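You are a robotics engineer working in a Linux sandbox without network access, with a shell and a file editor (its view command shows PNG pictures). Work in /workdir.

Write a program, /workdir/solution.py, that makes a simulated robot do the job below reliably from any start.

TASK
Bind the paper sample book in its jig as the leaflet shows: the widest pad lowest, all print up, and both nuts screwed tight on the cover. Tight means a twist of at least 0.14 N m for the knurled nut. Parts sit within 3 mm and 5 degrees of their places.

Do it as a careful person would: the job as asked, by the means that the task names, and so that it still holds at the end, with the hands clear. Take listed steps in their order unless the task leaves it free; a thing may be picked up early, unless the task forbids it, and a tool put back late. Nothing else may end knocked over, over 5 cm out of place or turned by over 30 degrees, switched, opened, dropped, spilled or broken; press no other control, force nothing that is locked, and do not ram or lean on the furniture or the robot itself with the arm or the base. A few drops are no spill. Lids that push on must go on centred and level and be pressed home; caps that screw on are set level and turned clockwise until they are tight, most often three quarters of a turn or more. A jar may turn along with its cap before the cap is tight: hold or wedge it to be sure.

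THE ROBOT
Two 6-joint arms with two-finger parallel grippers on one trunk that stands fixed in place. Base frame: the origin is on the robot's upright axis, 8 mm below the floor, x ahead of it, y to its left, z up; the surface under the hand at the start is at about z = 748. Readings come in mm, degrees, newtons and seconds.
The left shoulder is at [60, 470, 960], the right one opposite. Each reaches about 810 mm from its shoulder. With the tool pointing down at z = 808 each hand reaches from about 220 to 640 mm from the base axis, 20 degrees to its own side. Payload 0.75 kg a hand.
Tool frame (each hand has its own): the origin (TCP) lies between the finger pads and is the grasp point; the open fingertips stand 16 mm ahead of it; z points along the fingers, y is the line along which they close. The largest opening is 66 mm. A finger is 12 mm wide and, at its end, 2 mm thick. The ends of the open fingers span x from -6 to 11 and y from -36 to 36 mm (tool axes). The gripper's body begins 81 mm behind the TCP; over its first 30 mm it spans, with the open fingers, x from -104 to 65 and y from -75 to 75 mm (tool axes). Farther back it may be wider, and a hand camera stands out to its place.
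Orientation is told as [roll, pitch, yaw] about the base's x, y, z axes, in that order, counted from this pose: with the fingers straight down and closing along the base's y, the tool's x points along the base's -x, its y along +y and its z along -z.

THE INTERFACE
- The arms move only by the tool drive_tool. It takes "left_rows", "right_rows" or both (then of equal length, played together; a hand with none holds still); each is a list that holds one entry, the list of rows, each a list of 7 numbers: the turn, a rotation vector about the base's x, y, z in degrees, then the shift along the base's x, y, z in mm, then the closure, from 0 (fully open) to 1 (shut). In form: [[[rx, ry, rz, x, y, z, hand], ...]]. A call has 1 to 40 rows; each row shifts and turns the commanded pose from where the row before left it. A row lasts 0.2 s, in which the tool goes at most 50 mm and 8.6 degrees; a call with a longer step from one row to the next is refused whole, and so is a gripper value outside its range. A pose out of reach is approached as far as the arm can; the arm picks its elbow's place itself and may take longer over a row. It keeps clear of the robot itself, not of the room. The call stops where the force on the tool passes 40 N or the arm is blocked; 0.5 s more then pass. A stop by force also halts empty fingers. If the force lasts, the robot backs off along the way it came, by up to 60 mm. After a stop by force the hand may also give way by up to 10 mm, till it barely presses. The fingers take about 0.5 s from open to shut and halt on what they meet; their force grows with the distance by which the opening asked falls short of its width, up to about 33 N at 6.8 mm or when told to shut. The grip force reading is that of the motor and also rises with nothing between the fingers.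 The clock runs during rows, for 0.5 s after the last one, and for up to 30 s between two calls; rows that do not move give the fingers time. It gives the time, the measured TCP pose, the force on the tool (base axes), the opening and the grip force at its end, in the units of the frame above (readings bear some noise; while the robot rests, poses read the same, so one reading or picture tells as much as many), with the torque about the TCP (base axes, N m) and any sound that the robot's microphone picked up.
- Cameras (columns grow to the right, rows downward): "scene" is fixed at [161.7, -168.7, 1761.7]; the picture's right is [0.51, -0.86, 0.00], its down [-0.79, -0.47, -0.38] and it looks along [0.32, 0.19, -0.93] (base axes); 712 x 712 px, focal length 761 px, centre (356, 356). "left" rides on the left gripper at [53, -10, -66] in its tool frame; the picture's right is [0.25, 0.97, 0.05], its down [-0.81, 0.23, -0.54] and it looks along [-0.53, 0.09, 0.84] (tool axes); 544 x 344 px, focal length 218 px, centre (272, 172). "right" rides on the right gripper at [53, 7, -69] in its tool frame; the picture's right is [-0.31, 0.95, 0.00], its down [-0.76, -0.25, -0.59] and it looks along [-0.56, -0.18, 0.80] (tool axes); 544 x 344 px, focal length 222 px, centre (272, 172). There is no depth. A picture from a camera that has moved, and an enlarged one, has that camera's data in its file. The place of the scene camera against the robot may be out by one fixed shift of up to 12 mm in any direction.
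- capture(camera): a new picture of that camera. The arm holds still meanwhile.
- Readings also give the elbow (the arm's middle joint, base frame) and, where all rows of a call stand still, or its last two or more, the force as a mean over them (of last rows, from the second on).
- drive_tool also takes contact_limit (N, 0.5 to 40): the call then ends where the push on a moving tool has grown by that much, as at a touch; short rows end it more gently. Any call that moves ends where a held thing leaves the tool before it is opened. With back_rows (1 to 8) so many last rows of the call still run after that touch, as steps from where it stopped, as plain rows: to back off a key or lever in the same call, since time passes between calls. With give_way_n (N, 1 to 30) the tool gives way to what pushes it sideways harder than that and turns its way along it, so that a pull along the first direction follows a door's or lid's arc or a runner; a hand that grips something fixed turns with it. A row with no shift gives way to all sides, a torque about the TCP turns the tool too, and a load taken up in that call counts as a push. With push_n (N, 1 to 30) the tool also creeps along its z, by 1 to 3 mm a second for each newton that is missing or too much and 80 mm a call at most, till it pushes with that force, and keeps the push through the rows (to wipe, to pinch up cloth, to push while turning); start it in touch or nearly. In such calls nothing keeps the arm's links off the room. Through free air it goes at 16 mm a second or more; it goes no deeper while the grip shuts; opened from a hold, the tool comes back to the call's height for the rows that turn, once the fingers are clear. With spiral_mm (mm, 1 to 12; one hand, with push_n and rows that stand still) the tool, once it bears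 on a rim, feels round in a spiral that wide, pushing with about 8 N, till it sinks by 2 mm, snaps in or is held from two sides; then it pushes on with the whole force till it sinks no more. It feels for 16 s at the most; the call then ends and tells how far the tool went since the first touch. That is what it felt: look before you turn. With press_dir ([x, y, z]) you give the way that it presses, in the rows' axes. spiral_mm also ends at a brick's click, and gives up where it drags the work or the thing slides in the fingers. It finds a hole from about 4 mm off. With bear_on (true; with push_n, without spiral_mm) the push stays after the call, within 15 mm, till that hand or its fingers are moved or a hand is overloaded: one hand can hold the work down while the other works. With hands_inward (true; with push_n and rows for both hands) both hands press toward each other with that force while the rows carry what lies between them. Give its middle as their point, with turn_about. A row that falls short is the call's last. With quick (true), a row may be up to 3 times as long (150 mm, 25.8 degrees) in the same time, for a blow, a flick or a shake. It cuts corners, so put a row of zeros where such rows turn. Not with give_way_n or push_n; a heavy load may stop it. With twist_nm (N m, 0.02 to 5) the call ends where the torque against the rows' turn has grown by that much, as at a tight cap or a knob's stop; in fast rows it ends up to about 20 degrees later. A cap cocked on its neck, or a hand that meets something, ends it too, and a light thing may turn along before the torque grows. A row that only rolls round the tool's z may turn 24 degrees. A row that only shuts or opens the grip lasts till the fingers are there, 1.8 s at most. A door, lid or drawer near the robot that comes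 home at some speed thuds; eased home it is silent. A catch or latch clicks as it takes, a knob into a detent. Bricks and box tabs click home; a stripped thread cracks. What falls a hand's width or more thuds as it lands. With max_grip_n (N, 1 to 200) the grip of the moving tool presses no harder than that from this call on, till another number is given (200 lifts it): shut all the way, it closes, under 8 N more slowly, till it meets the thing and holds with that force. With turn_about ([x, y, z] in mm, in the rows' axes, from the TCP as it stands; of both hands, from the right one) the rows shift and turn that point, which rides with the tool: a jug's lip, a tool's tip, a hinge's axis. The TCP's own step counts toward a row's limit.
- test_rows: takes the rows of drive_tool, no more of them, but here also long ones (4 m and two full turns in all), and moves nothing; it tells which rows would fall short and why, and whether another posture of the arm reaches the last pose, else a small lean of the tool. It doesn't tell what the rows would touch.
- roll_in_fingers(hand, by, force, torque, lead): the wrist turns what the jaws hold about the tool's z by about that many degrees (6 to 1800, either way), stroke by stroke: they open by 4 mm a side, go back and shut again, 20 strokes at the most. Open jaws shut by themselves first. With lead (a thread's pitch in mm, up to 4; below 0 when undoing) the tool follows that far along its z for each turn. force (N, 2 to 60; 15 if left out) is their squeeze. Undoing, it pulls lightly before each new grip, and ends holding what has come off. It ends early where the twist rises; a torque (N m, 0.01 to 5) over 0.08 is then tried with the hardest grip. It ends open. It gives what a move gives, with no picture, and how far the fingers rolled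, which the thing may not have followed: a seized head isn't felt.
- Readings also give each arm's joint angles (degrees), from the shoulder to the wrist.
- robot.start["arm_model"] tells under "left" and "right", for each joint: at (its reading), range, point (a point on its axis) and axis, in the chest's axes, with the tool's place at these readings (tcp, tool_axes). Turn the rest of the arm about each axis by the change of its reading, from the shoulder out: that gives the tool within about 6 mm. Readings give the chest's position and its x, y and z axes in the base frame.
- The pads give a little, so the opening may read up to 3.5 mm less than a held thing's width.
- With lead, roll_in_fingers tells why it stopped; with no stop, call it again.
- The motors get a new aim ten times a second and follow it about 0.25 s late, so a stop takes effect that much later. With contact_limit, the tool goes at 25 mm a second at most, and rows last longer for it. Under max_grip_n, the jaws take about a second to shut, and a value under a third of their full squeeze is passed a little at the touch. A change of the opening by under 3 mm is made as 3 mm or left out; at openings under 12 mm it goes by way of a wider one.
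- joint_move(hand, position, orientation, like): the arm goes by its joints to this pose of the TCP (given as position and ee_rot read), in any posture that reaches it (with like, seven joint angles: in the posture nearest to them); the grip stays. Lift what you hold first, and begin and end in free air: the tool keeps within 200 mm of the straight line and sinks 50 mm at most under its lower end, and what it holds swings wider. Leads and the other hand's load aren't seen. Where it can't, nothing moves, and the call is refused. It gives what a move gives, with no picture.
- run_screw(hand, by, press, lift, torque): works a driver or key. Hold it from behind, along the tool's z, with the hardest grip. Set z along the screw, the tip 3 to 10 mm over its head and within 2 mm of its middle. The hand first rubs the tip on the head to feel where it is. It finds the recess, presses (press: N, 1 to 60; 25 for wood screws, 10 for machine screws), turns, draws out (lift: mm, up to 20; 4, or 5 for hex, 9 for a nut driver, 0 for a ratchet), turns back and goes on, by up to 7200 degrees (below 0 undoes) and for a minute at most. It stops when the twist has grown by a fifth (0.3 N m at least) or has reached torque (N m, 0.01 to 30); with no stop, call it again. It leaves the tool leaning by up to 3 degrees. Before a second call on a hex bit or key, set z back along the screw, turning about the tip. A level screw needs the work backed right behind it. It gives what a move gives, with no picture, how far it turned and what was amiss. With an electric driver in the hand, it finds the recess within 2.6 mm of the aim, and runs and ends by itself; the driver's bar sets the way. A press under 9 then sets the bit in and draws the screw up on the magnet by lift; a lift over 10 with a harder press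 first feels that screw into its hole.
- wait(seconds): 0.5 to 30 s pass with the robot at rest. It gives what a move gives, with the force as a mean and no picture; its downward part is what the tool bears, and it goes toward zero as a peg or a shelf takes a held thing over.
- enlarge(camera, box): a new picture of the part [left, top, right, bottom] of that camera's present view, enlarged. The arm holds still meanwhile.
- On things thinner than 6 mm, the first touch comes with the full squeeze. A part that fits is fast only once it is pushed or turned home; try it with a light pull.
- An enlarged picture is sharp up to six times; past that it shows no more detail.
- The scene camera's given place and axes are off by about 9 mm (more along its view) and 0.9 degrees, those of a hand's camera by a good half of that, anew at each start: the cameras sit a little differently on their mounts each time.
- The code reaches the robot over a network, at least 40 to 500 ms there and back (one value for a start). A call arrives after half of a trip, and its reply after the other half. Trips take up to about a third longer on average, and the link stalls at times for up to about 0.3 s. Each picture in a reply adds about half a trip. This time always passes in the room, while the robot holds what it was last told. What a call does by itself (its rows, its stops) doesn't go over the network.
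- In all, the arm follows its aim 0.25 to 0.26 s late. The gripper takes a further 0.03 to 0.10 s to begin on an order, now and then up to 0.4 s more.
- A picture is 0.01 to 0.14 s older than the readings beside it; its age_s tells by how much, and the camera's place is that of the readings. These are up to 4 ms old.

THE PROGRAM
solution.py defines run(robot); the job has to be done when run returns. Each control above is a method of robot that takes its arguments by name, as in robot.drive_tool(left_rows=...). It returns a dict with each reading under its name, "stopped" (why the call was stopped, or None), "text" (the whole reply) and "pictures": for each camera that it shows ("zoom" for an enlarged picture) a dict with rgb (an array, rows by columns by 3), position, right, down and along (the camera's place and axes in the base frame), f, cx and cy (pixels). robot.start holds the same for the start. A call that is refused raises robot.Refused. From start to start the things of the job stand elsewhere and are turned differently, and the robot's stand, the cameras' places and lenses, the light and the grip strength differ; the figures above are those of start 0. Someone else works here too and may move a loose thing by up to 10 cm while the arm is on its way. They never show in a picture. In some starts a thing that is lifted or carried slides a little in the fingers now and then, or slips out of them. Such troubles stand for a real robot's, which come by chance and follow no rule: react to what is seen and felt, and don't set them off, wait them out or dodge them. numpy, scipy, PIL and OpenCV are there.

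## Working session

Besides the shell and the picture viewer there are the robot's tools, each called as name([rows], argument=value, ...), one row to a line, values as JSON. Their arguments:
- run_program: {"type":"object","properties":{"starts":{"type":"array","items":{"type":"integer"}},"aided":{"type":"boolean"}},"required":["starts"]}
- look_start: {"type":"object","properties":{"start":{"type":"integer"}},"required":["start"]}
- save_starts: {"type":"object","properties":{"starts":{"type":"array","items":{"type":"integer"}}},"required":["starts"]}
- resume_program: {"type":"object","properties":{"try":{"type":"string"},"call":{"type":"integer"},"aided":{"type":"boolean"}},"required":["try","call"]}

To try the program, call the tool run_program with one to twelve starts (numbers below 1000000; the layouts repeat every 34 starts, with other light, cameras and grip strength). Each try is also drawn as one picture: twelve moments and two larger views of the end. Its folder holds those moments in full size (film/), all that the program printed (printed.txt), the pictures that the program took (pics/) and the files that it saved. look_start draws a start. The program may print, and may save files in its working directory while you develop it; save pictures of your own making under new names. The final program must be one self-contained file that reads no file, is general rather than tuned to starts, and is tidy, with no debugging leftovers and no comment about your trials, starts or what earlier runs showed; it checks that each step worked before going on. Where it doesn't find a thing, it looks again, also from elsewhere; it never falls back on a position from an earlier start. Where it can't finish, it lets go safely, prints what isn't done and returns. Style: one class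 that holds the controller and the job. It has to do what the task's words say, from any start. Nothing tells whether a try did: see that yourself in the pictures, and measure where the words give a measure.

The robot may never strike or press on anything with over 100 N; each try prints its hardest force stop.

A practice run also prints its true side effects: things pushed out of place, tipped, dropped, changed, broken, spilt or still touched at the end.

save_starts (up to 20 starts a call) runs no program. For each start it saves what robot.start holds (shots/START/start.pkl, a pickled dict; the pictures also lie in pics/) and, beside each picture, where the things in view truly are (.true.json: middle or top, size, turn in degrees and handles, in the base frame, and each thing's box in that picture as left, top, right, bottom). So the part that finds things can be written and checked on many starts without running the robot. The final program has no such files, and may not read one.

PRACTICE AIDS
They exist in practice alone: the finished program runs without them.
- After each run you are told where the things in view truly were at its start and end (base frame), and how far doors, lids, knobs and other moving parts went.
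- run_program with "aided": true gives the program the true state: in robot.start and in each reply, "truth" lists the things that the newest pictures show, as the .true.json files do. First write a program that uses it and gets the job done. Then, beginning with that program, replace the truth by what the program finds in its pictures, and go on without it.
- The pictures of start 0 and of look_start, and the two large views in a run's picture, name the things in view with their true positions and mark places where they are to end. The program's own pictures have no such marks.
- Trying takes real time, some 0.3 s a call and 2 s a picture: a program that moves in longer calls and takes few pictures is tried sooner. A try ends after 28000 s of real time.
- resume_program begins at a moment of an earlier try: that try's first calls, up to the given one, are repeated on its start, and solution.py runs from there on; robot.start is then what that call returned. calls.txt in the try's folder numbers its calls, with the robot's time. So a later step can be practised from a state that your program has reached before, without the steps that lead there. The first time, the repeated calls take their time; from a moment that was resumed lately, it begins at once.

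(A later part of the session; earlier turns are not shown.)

View /workdir/pics/a.png

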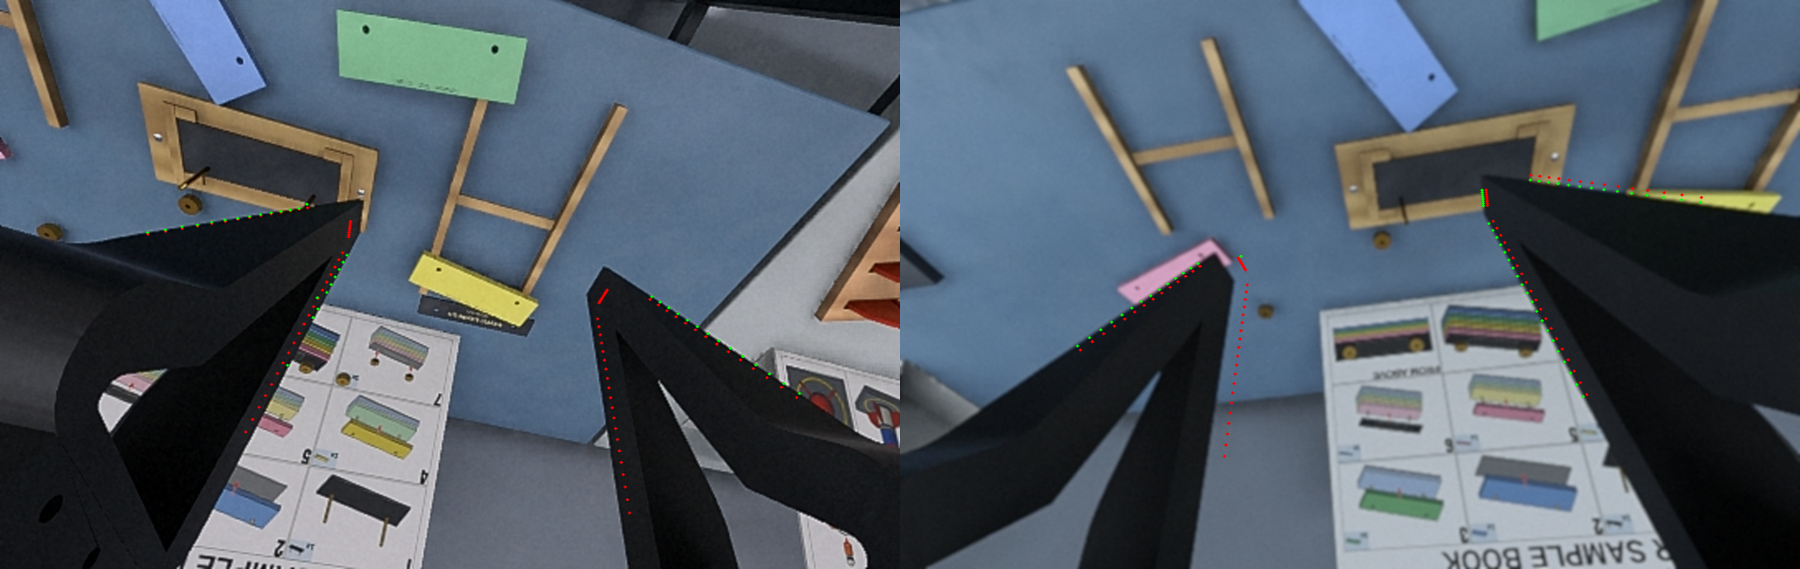

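```bash
cd /workdir; ls; cat exp/base.py; ls runs
```

```text
exp
mont.py
pics
runs
shots
solution.py
start0
tools_truth.py
truth.py
import numpy as np, pickle, time
from scipy.spatial.transform import Rotation as Rot
R0=np.diag([-1.,1,-1])
def rpy(a): return Rot.from_euler('xyz',a,degrees=True).as_matrix()@R0
def rv(R): return np.degrees(Rot.from_matrix(R).as_rotvec())
def rm(v): return Rot.from_rotvec(np.radians(v)).as_matrix()
def proj(p,X):
    d=np.array(X)-p['position']; z=d@p['along']
    return p['cx']+p['f']*(d@p['right'])/z, p['cy']+p['f']*(d@p['down'])/z, z
np.set_printoptions(precision=2,suppress=True,linewidth=200)
class B:
    def __init__(s,robot):
        s.r=robot; s.last=robot.start; s.log=[('start',{},s.strip(robot.start))]
        s.cmd={h:s.pose(h) for h in('left','right')}; s.g={'left':0,'right':0}
    def strip(s,r):
        r=dict(r); r['pictures']={c:{k:v for k,v in p.items() if k!='rgb'} for c,p in r['pictures'].items()}; return r
    def call(s,n,**k):
        r=getattr(s.r,n)(**k); s.log.append((n,k,s.strip(r)))
        if 'left_position' in r: s.last=r
        return r
    def save(s): pickle.dump(s.log,open('log.pkl','wb'))
    def pose(s,h): return np.array(s.last[h+'_position']),rpy(s.last[h+'_ee_rot'])
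    def step(s,h,d=(0,0,0),w=(0,0,0),g=None,n=None,still=0,v=35,**k):
        d=np.array(d,float); w=np.array(w,float)
        if g is not None: s.g[h]=g
        n=n or int(max(1,np.ceil(np.linalg.norm(d)/v),np.ceil(np.linalg.norm(w)/8)))
        rows=[[*map(float,w/n),*map(float,d/n),s.g[h]]]*n+[[0,0,0,0,0,0,s.g[h]]]*still
        r=s.call('drive_tool',**{h+'_rows':[rows]},**k)
        p,R=s.cmd[h]; s.cmd[h]=(p+d,rm(w)@R)
        if r['stopped']: print('STOP',r['stopped'])
        return r
    def go(s,h,p,R,**k):
        cp,cR=s.cmd[h]; return s.step(h,np.array(p)-cp,rv(R@cR.T),**k)
    def show(s,h,tag=''):
        p,R=s.pose(h); cp,cR=s.cmd[h]
        print(len(s.log)-1,tag,h,'p',p,'p-cmd',p-cp,'rot-cmd',rv(R@cR.T),'F',s.last[h+'_force'],'q',s.last[h+'_joint angles'],s.last[h+'_opening'])
def rx(a): c,s=np.cos(np.radians(a)),np.sin(np.radians(a)); return np.array([[1,0,0],[0,c,-s],[0,s,c]])
def ry(a): c,s=np.cos(np.radians(a)),np.sin(np.radians(a)); return np.array([[c,0,s],[0,1,0],[-s,0,c]])
def rz(a): c,s=np.cos(np.radians(a)),np.sin(np.radians(a)); return np.array([[c,-s,0],[s,c,0],[0,0,1]])
RT=np.array([[0,0,1],[0,1,0],[-1.,0,0]])
SG={'left':-1,'right':1}
def fk(h,q,full=False):
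    g=SG[h]; S=np.array([60,-470*g,960.])
    R=rz(g*q[0])@ry(q[1]); e=S+R@[60,0,300]
    R=R@ry(q[2]-90); w=e+R@[300,0,0]
    R=R@rx(g*q[3])@ry(q[4])@rx(g*q[5])@RT
    return (w+199.7*R[:,2],R,e) if full else (w+199.7*R[:,2],R)
def ik(h,p,R):
    g=SG[h]; w=np.array(p)-199.7*R[:,2]-[60,-470*g,960.]
    az=np.degrees(np.arctan2(w[1],w[0])); d=np.linalg.norm(w); a=np.hypot(60,300); off=np.degrees(np.arctan2(60,300))
    if d>a+300-2: return None
    bend=np.degrees(np.arccos((d*d-a*a-300**2)/(2*a*300)))
    q2=np.degrees(np.arccos(w[2]/d)-np.arccos((a*a+d*d-300**2)/(2*a*d)))-off; q3=bend+off
    M=(rz(az)@ry(q2+q3-90)).T@R@RT.T
    q5=np.degrees(np.arccos(M[0,0])); q4=np.degrees(np.arctan2(M[1,0],-M[2,0])); q6=np.degrees(np.arctan2(M[0,1],M[0,2]))
    return np.array([g*az,q2,q3,g*q4,q5,g*q6])
def qread(r,h):
    from scipy.optimize import least_squares
    q0=np.delete(r[h+'_joint angles'],2); p=np.array(r[h+'_position']); R=rpy(r[h+'_ee_rot']); e=np.array(r[h+'_elbow'])
    def f(q):
        a,b,c=fk(h,q,True); return np.r_[(q-q0)/.03,(a-p)/.08,rv(b@R.T)/.04,(c-e)/.2]
    return least_squares(f,q0).x
def goq(b,h,q,n=None,**k):
    p,R=b.cmd[h]; q0=ik(h,p,R); q=np.array(q,float)
    if n is None:
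        n=1
        while True:
            P=[fk(h,q0+(q-q0)*i/n) for i in range(n+1)]
            if all(np.linalg.norm(P[i+1][0]-P[i][0])<40 and np.linalg.norm(rv(P[i+1][1]@P[i][1].T))<8 for i in range(n)): break
            n+=1
    return pathq(b,h,[q0+(q-q0)*(i+1)/n for i in range(n)],**k)
def pathq(b,h,Q,g=None,**k):
    p,R=b.cmd[h]; rows=[]
    if g is not None: b.g[h]=g
    for q in Q:
        p1,R1=fk(h,q); rows.append([*map(float,rv(R1@R.T)),*map(float,p1-p),b.g[h]]); p,R=p1,R1
    for i in range(0,len(rows),40):
        r=b.call('drive_tool',**{h+'_rows':[rows[i:i+40]]},**k)
        x=extra(r)
        if x: print('  !!',len(b.log)-1,x)
    b.cmd[h]=(p,R); return r
def extra(r): return [l for l in r['text'].split('\n') if not l.startswith(('left_','right_','chest','clock','left joints','right joints'))]
def jmove(b,h,q):
    p,R=fk(h,q)
    r=b.call('joint_move',hand=h,position=[*map(float,p)],orientation=[*map(float,Rot.from_matrix(R@R0).as_euler('xyz',degrees=True))],like=[*map(float,np.insert(q,2,0))])
    b.cmd[h]=(p,R); x=extra(r)
    if x: print('  !!',len(b.log)-1,x)
    return r
def run(robot):
    b=B(robot)
    try: main(b,robot)
    finally: b.save()
def handcam(robot,h):
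    d=robot.start; R=rpy(d[h+'_ee_rot']); p=d['pictures'][h]
    return R.T@(p['position']-d[h+'_position']), R.T@np.c_[p['right'],p['down'],p['along']], p['f']
def zoom(b,h,pts,m=20):
    t,C,f=handcam(b.r,h); p,R=b.pose(h); X=(np.array(pts)-(p+R@t))@(R@C); uv=X[:,:2]/X[:,2:]*f+[272,172]
    lo=np.maximum(uv.min(0)-m,0); hi=np.minimum(uv.max(0)+m,[544,344])
    return b.call('enlarge',camera=h,box=[int(lo[0]),int(lo[1]),int(hi[0]),int(hi[1])])
PARK=np.array([-10,-25,105,0,95,0.])
003_start7
004_start7
005_start7
007_start26
007_start3
008_start26
009_start26
010_start26
010_start30
```

```bash
cd /workdir; cat exp/vis.py; cat exp/geo.py; cat exp/cal.py; cat exp/fing.py; cat truth.py mont.py
```

```text
import sys; sys.path.insert(0,'/workdir/exp')
from base import *
import cv2, glob, json
from PIL import Image
def tf(R=np.eye(3),p=(0,0,0)):
    T=np.eye(4); T[:3,:3]=R; T[:3,3]=p; return T
def inv(T): return tf(T[:3,:3].T,-T[:3,:3].T@T[:3,3])
def app(T,P): return np.asarray(P)@T[:3,:3].T+T[:3,3]
def ex(x): return tf(rm(x[3:6]),x[:3])
def lg(T): return np.r_[T[:3,3],rv(T[:3,:3])]
def pix(pic,X): return X[...,:2]/X[...,2:]*pic['f']+[pic['cx']-.5,pic['cy']-.5]
def loadrun(run):
    L=pickle.load(open(run+'/log.pkl','rb'))
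    files=[f for f in sorted(glob.glob(run+'/pics/*.png')) if not f.split('/')[-1].startswith('000')]
    out=[]; last=None; k=0
    for n,a,r in L:
        if 'left_position' in r: last=r
        if n in('capture','enlarge'):
            p=dict(list(r['pictures'].values())[0]); p['file']=files[k]; k+=1
            p['rgb']=np.array(Image.open(p['file']).convert('RGB')); p['cam']=a['camera']; p['read']=last
            C=Rot.from_matrix(np.c_[p['right'],p['down'],p['along']]).as_matrix(); p['T']=tf(C,p['position']); p['truth']=r.get('truth')
            out.append(p)
    return L,out
def seg(a,b,out,n):
    a,b=np.array(a,float),np.array(b,float); t=(np.arange(n)+.5)[:,None]/n
    return np.c_[a+(b-a)*t,np.tile((b-a)/np.linalg.norm(b-a),(n,1)),np.tile(out,(n,1))]
def outline(eye,hx,hy,z0,z1,r,nx,ny,trimx=3,trimy=3):
    E=[]
    for ax,h,o,n,trim in((1,hy,hx,nx,trimx),(0,hx,hy,ny,trimy)):
        for sg in(-1,1):
            if not n: continue
            out=np.zeros(3); out[ax]=sg; t=np.zeros(3); t[1-ax]=1
            side=eye[ax]*sg>h
            c=out*(h-r)+[0,0,z0+r if side else z1-r]
            m=np.cross(t,eye-c); m/=np.linalg.norm(m); m*=np.sign(m@out)
            c=c+m*r
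            E.append(seg(c-t*(o-trim),c+t*(o-trim),m,n))
    return np.vstack(E)
def post(eye,x,y,r,z0,z1,n):
    m=np.cross([0,0,1],eye-[x,y,0]); m/=np.linalg.norm(m)
    return np.vstack([seg([x,y,z0]+sg*m*r,[x,y,z1]+sg*m*r,sg*m,n) for sg in(-1,1)])
def normals(pic,T,E):
    u=pix(pic,app(T,E[:,:3])); t=pix(pic,app(T,E[:,:3]+E[:,3:6]*.1))-u; t/=np.linalg.norm(t,axis=1)[:,None]
    n=np.c_[t[:,1],-t[:,0]]; o=pix(pic,app(T,E[:,:3]+E[:,6:9]*.1))-u
    return u,n*np.sign((n*o).sum(1))[:,None],t
def search(pic,u,n,t,r,w=None):
    s=np.arange(-r-2,r+2.01,.5); im=pic['rgb'].astype(np.float32)
    prof=0
    for k in(-1,0,1):
        g=(u[:,None]+n[:,None]*s[:,None]+k*t[:,None]).astype(np.float32)
        prof=prof+cv2.remap(im,g[...,0],g[...,1],cv2.INTER_CUBIC,borderMode=cv2.BORDER_REPLICATE)/3
    d=(prof[:,:-4]+prof[:,1:-3]-prof[:,3:-1]-prof[:,4:])/2; s=s[2:-2]
    sc=np.linalg.norm(d,axis=2) if w is None else (d*w[:,None]).sum(2)
    i=np.argmax((sc*np.exp(-.5*(s/(r*1.2))**2))[:,1:-1],1)+1; a=np.arange(len(u))
    l,c,rr=sc[a,i-1],sc[a,i],sc[a,i+1]
    off=s[i]+.5*np.clip((l-rr)/(2*np.minimum(l-2*c+rr,-1e-6)),-1,1)
    H,W=im.shape[:2]; v=u+n*off[:,None]
    ok=(c>8)&(v[:,0]>2)&(v[:,1]>2)&(v[:,0]<W-3)&(v[:,1]<H-3)
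    return v,ok
def draw(pic,pts,cols,k=2):
    im=cv2.resize(pic['rgb'],None,fx=k,fy=k,interpolation=cv2.INTER_CUBIC)
    for P,c in zip(pts,cols):
        for p in P:
            if np.all(np.abs(p)<5000): cv2.circle(im,(int(((p[0]+.5)*k-.5)*16),int(((p[1]+.5)*k-.5)*16)),20,c,-1,cv2.LINE_AA,4)
    return im
def outline(eye,hx,hy,z0,z1,r,nx,ny,trimx=3,trimy=3):
    E=[]
    for ax,h,o,n,trim in((1,hy,hx,nx,trimx),(0,hx,hy,ny,trimy)):
        for sg in(-1,1):
            if not n: continue
            out=np.zeros(3); out[ax]=sg; t=np.zeros(3); t[1-ax]=1
            side=eye[ax]*sg>h
            c=out*(h-r)+[0,0,z0+r if side else z1-r]
            m=np.cross(t,eye-c); m/=np.linalg.norm(m); m*=np.sign(m@out)
            c=c+m*r
            top=out*(h-.3*r)+[0,0,z1-.3*r] if side else c
            S=seg(top-t*(o-trim),top+t*(o-trim),m,n); E.append(np.c_[S,np.tile(c-top,(n,1))])
    return np.vstack(E)
def search(pic,u,n,t,r,w,wid,w2):
    s=np.arange(-r-2,r+2.01,.5); im=pic['rgb'].astype(np.float32)
    def grad(u):
        prof=0
        for k in(-1,0,1):
            g=(u[:,None]+n[:,None]*s[:,None]+k*t[:,None]).astype(np.float32)
            prof=prof+cv2.remap(im,g[...,0],g[...,1],cv2.INTER_CUBIC,borderMode=cv2.BORDER_REPLICATE)/3
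        return (prof[:,:-4]+prof[:,1:-3]-prof[:,3:-1]-prof[:,4:])/2
    sc=np.maximum((grad(u)*w2[:,None]).sum(2),0)*(wid>.01)[:,None]+np.maximum((grad(u+n*wid[:,None])*w[:,None]).sum(2),0); s=s[2:-2]
    i=np.argmax((sc*np.exp(-.5*(s/(r*1.2))**2))[:,1:-1],1)+1; a=np.arange(len(u))
    l,c,rr=sc[a,i-1],sc[a,i],sc[a,i+1]
    off=s[i]+.5*np.clip((l-rr)/(2*np.minimum(l-2*c+rr,-1e-6)),-1,1)
    H,W=im.shape[:2]; v=u+n*off[:,None]
    ok=(c>8)&(v[:,0]>2)&(v[:,1]>2)&(v[:,0]<W-3)&(v[:,1]<H-3)
    return v,ok
from vis import *
from scipy.optimize import least_squares
sys.path.insert(0,'/workdir'); from mont import mont
G=np.array([115,50,55,17,2.25,28,0,0,0,8.])
def model(eye,G,lvl):
    A=outline(eye,G[0],G[1],-G[9],0,1.0,40,18); W=[np.tile([.8,0,-.6],(len(A),1))]; E=[A]
    Tb=tf(rz(G[8]),[G[6],G[7],0])
    B=outline(eye,80,G[5],0,3.5,.7,24,0,trimx=22); W+=[np.tile([-.8,-.5,-.3],(len(B),1))]; B[:,:3]=app(Tb,B[:,:3]); E+=[B]
    if lvl:
        for sg in(-1,1):
            C=post(eye,sg*G[2],G[3],G[4],8,46,10); C[:,:3]=app(Tb,C[:,:3]); E+=[np.c_[C,np.zeros((len(C),3))]]; W+=[np.tile([0.3,0.2,-1.2],(len(C),1))]
    return np.vstack(E),np.vstack(W)
def fit(pic,T,rs,G):
    for r in rs:
        E,W=model(inv(T)[:3,3],G,r<4); u,n,t=normals(pic,T,E); wid=((pix(pic,app(T,E[:,:3]+E[:,9:12]))-u)*n).sum(1); v,ok=search(pic,u,n,t,r,W,wid,(W[:,:1]>.7)*np.array([.6,.5,.4]))
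        f=lambda x:((pix(pic,app(T@ex(x),E[ok,:3]))-v[ok])*n[ok]).sum(1)
        s=least_squares(f,np.zeros(6),loss='cauchy',f_scale=max(.3,r/10)); T=T@ex(s.x)
    return T,(v,n,ok),s.fun
if __name__=='__main__':
    run=sys.argv[1]; L,P=loadrun(run); bb=[t for t in L[0][2]['truth'] if t['name']=='back board'][0]; s=bb['size'][0]/160
    J=tf(rz(bb['yaw']),[*bb['centre'][:2],bb['foot_top_z'][0]]); ims=[]; good=[]
    for p in P:
        if p['cam']=='scene': continue
        T=inv(p['T'])@J; T[:3,3]/=s
        im=p['rgb'].astype(np.float32); wood=((im[...,0]-im[...,2])/(im[...,0]+im[...,2]+20)>.15).astype(np.float32)
        m=np.zeros_like(wood)
        for hx,hy,val in((114,48,1),(80,28,0)): cv2.fillPoly(m,[pix(p,app(T,[[-hx,-hy,0],[hx,-hy,0],[hx,hy,0],[-hx,hy,0]])).astype(np.int32)],val)
        c=cv2.matchTemplate(np.pad(wood,90),m,cv2.TM_CCORR); d=np.array(cv2.minMaxLoc(c)[3])-90
        T=tf(rm(np.degrees([-d[1]/p['f'],d[0]/p['f'],0])))@T
        T,obs,res=fit(p,T,(20,14,10,6,4,3,3),G); p['J']=T; p['obs']=obs
        inl=(np.abs(res)<.7).sum()
        if inl>85: good.append(p)
        else: print('bad',p['file'],inl)
    G1=G.copy()
    for it in range(5):
        def f(x):
            g=G1.copy(); g[1:]+=x[:9]; out=[x[:9]*.01]
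            for k,p in enumerate(good):
                T=p['J']@ex(x[9+6*k:15+6*k]); E,_=model(inv(p['J'])[:3,3],g,1); v,n,ok=p['obs']
                out.append((((pix(p,app(T,E[:,:3]))-v)*n).sum(1))[ok])
            return np.concatenate(out)
        S=np.zeros((9+sum(p['obs'][2].sum() for p in good),9+6*len(good))); S[:,:9]=1; o=9
        for k,p in enumerate(good): m=p['obs'][2].sum(); S[o:o+m,9+6*k:15+6*k]=1; o+=m
        r=least_squares(f,np.zeros(S.shape[1]),jac_sparsity=S,loss='cauchy',f_scale=.3,max_nfev=30,x_scale='jac'); G1[1:]+=r.x[:9]
        for k,p in enumerate(good): p['J'],p['obs'],_=fit(p,p['J']@ex(r.x[9+6*k:15+6*k]),(2,),G1)
        print(G1,np.median(np.abs(r.fun)))
    for p in good[1:30:8]:
        E,_=model(inv(p['J'])[:3,3],G1,1); v,n,ok=p['obs']; ims.append(draw(p,[pix(p,app(p['J'],E[:,:3])),v[ok]],[(255,0,0),(0,255,0)]))
    mont(ims,'/workdir/pics/a.png',2,900)
    pickle.dump((J,s,[{k:v for k,v in p.items() if k!='rgb'} for p in good]),open(run+'/fits.pkl','wb'))
from vis import *
from scipy.optimize import least_squares
def grav(h,q):
    def U(q):
        p,R,e=fk(h,q,True); w=p-199.7*R[:,2]
        return 9.81e-3*(0.8*(960+.7*(e[2]-960))+0.75*(e[2]*.45+w[2]*.55)+0.9*(w+R@[-8,0,75])[2])
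    return np.array([-(U(q+np.eye(6)[j]*.01)-U(q))/np.radians(.01) for j in range(6)])
for run in sys.argv[1:]:
  J,s,P=pickle.load(open(run+'/fits.pkl','rb'))
  for p in P:
    h=p['cam']; T=p['J'].copy(); T[:3,3]*=s; p['Js']=T; p['q']=qread(p['read'],h); a,b=fk(h,p['q']); p['F']=tf(b,a); p['X']=inv(p['F'])@p['T']
  for h in SG:
    Q=[p for p in P if p['cam']==h]
    if len(Q)<12: continue
    X=tf(Rot.from_matrix([p['X'][:3,:3] for p in Q]).mean().as_matrix(),np.mean([p['X'][:3,3] for p in Q],0))
    for p in Q:
        F=p['T']@inv(X); p['q2']=ik(h,F[:3,3],F[:3,:3]); p['tau']=grav(h,p['q'])
    for key in('q','q2'):
     for name,sig in (('off',np.r_[[2]*6,[1e-3]*6,[4]*3,[.4]*3,[1,1,1,.01,.01,.5],[1e-3]*6,.3]),('flex',np.r_[[2]*6,.01,.2,.3,2,2,2,[4]*3,[.4]*3,[1,1,1,.01,.01,.5],[1e-3]*6,.3]),('base',np.r_[[2]*6,.01,.2,.3,2,2,2,[4]*3,[.4]*3,[3,3,3,.5,.5,.5],[1e-3]*6,.3]),('gain',np.r_[[2]*6,.01,.2,.3,2,2,2,[4]*3,[.4]*3,[1,1,1,.01,.01,.5],[1]*6,.3])):
        def res(x):
            o=[]
            for p in Q:
                a,b=fk(h,p[key]+x[:6]+x[6:12]*p['tau']+x[24:30]*p[key]/100); T=p['Js'].copy(); T[:3,3]*=1+x[30]/100
                o.append(lg(inv(J@ex(x[18:24]))@tf(b,a)@X@ex(x[12:18])@T))
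            return np.array(o)
        r=least_squares(lambda x:np.r_[(res(x*sig)/[.3,.3,.3,.1,.1,.1]).ravel(),x],np.zeros(len(sig)),loss='soft_l1',f_scale=2); x=r.x*sig
        print(h,key,name,'rms',1.48*np.median(np.abs(res(x)),0),'cost %.0f'%r.cost)
        if key=='q2': print('     off',x[:6],'flex',x[6:12],'X',x[12:18],'J',x[18:24],x[24:] if name=='gain' else '')
from vis import *
from scipy.optimize import least_squares
sys.path.insert(0,'/workdir'); from mont import mont; from truth import *
def model(G):
    a,ka,b,kb,t,ky,y0,ki=G; E=[]
    for sg in(-1,1):
        E.append(seg([a-ka*2,sg*(y0+ki*2),14],[a-ka*45,sg*(y0+ki*45),-29],[-1,0,.3],20))
        E.append(seg([a+1.5,sg*y0,16],[b-1.5,sg*y0,16],[0,0,1],8))
        E.append(seg([b+kb*2,sg*(y0+t+ky*2),14],[b+kb*35,sg*(y0+t+ky*35),-19],[1,0,.5],14))
    return np.vstack(E)
def fit(p,T,G,rs):
    for r in rs:
        E=model(G); u,n,t=normals(p,T,E); W=np.tile([-.6,-.6,-.6],(len(E),1)); v,ok=search(p,u,n,t,r,W,np.zeros(len(E)),W)
        f=lambda x:np.r_[((pix(p,app(ex(x)@p['T0'],E[ok,:3]))-v[ok])*n[ok]).sum(1)/max(.3,r/8),x/[4,4,4,.35,.35,.35]*.5]
        s=least_squares(f,lg(T@inv(p['T0'])),loss='cauchy'); T=ex(s.x)@p['T0']
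    return T,(v,n,ok),s.fun
P=[]
for s in list(range(34))+[34,35,40,41,42,56,64,65,68,76]:
    d=start(s)
    for h in SG:
        p=d['pictures'][h]; p['T0']=inv(tf(Rot.from_matrix(np.c_[p['right'],p['down'],p['along']]).as_matrix(),p['position']))@tf(rpy(d[h+'_ee_rot']),d[h+'_position']); p['id']=(s,h); P.append(p)
G=np.array([-2,.42,10,.17,1.5,.4,33,0])
for p in P: p['T'],p['obs'],p['res']=fit(p,p['T0'],G,(25,16,10,6,4))
for it in range(5):
    def f(x):
        g=G+x[:8]; E=model(g); out=[(g-[-2,.42,10,.17,1.5,.4,33,0])/[5,.2,5,.2,1,.2,.01,.05]]
        for k,p in enumerate(P):
            y=x[8+6*k:14+6*k]; v,n,ok=p['obs']; r=(((pix(p,app(ex(y)@p['T0'],E[:,:3]))-v)*n).sum(1))*ok/.5
            out+=[np.sign(r)*np.sqrt(np.log1p(r*r)),y/[3,3,3,.35,.35,.35]]
        return np.concatenate(out)
    m=len(model(G))+6; S=np.zeros((8+m*len(P),8+6*len(P))); S[:,:8]=1
    for k in range(len(P)): S[8+m*k:8+m*k+m,8+6*k:14+6*k]=1
    x=np.r_[np.zeros(8),np.concatenate([lg(p['T']@inv(p['T0'])) for p in P])]
    r=least_squares(f,x,jac_sparsity=S,x_scale='jac',max_nfev=60,tr_options={'atol':1e-10,'btol':1e-10}); G=G+r.x[:8]
    for k,p in enumerate(P): p['T'],p['obs'],p['res']=fit(p,p['T0'],G,(25,16,10,6,4,2))
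    D=np.array([lg(inv(p['T']@inv(p['T0']))) for p in P]); print(G.round(3).tolist(),D.mean(0),D.std(0),np.median([np.median(np.abs(p['res'])) for p in P])*.3)
print([(p['id'],lg(inv(p['T']@inv(p['T0'])))) for p in P if p['id'][0] in(26,30)])
print(sorted([(int((np.abs(p['res'][:-6])<2).sum()),p['id']) for p in P])[:6])
mont([draw(p,[pix(p,app(p['T'],model(G)[:,:3])),p['obs'][0][p['obs'][2]]],[(255,0,0),(0,255,0)]) for p in P[2:4]],'/workdir/pics/a.png',2,900)
import json,glob,pickle,numpy as np
def truth(s):
    th={}
    for f in sorted(glob.glob(f'/workdir/shots/{s}/pics/*.true.json')):
        for t in json.load(open(f))['things']:
            th[(t['name'],tuple(t['centre']))]=t
    return list(th.values())
def start(s): return pickle.load(open(f'/workdir/shots/{s}/start.pkl','rb'))
import sys,glob
from PIL import Image, ImageDraw
def mont(files,out,cols=3,w=None):
    ims=[Image.open(f).convert('RGB') if isinstance(f,str) else Image.fromarray(f) for f in files]
    w=w or ims[0].width
    ims=[i.resize((w,int(i.height*w/i.width)),Image.LANCZOS) for i in ims]
    h=max(i.height for i in ims); rows=(len(ims)+cols-1)//cols
    W=Image.new('RGB',(cols*w,rows*h))
    for k,i in enumerate(ims):
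        if isinstance(files[k],str): ImageDraw.Draw(i).text((3,3),files[k].split('/')[-1],fill=(255,255,0))
        W.paste(i,((k%cols)*w,(k//cols)*h))
    W.save(out)
if __name__=='__main__':
    mont(sys.argv[4:],sys.argv[1],int(sys.argv[2]),int(sys.argv[3]))
```

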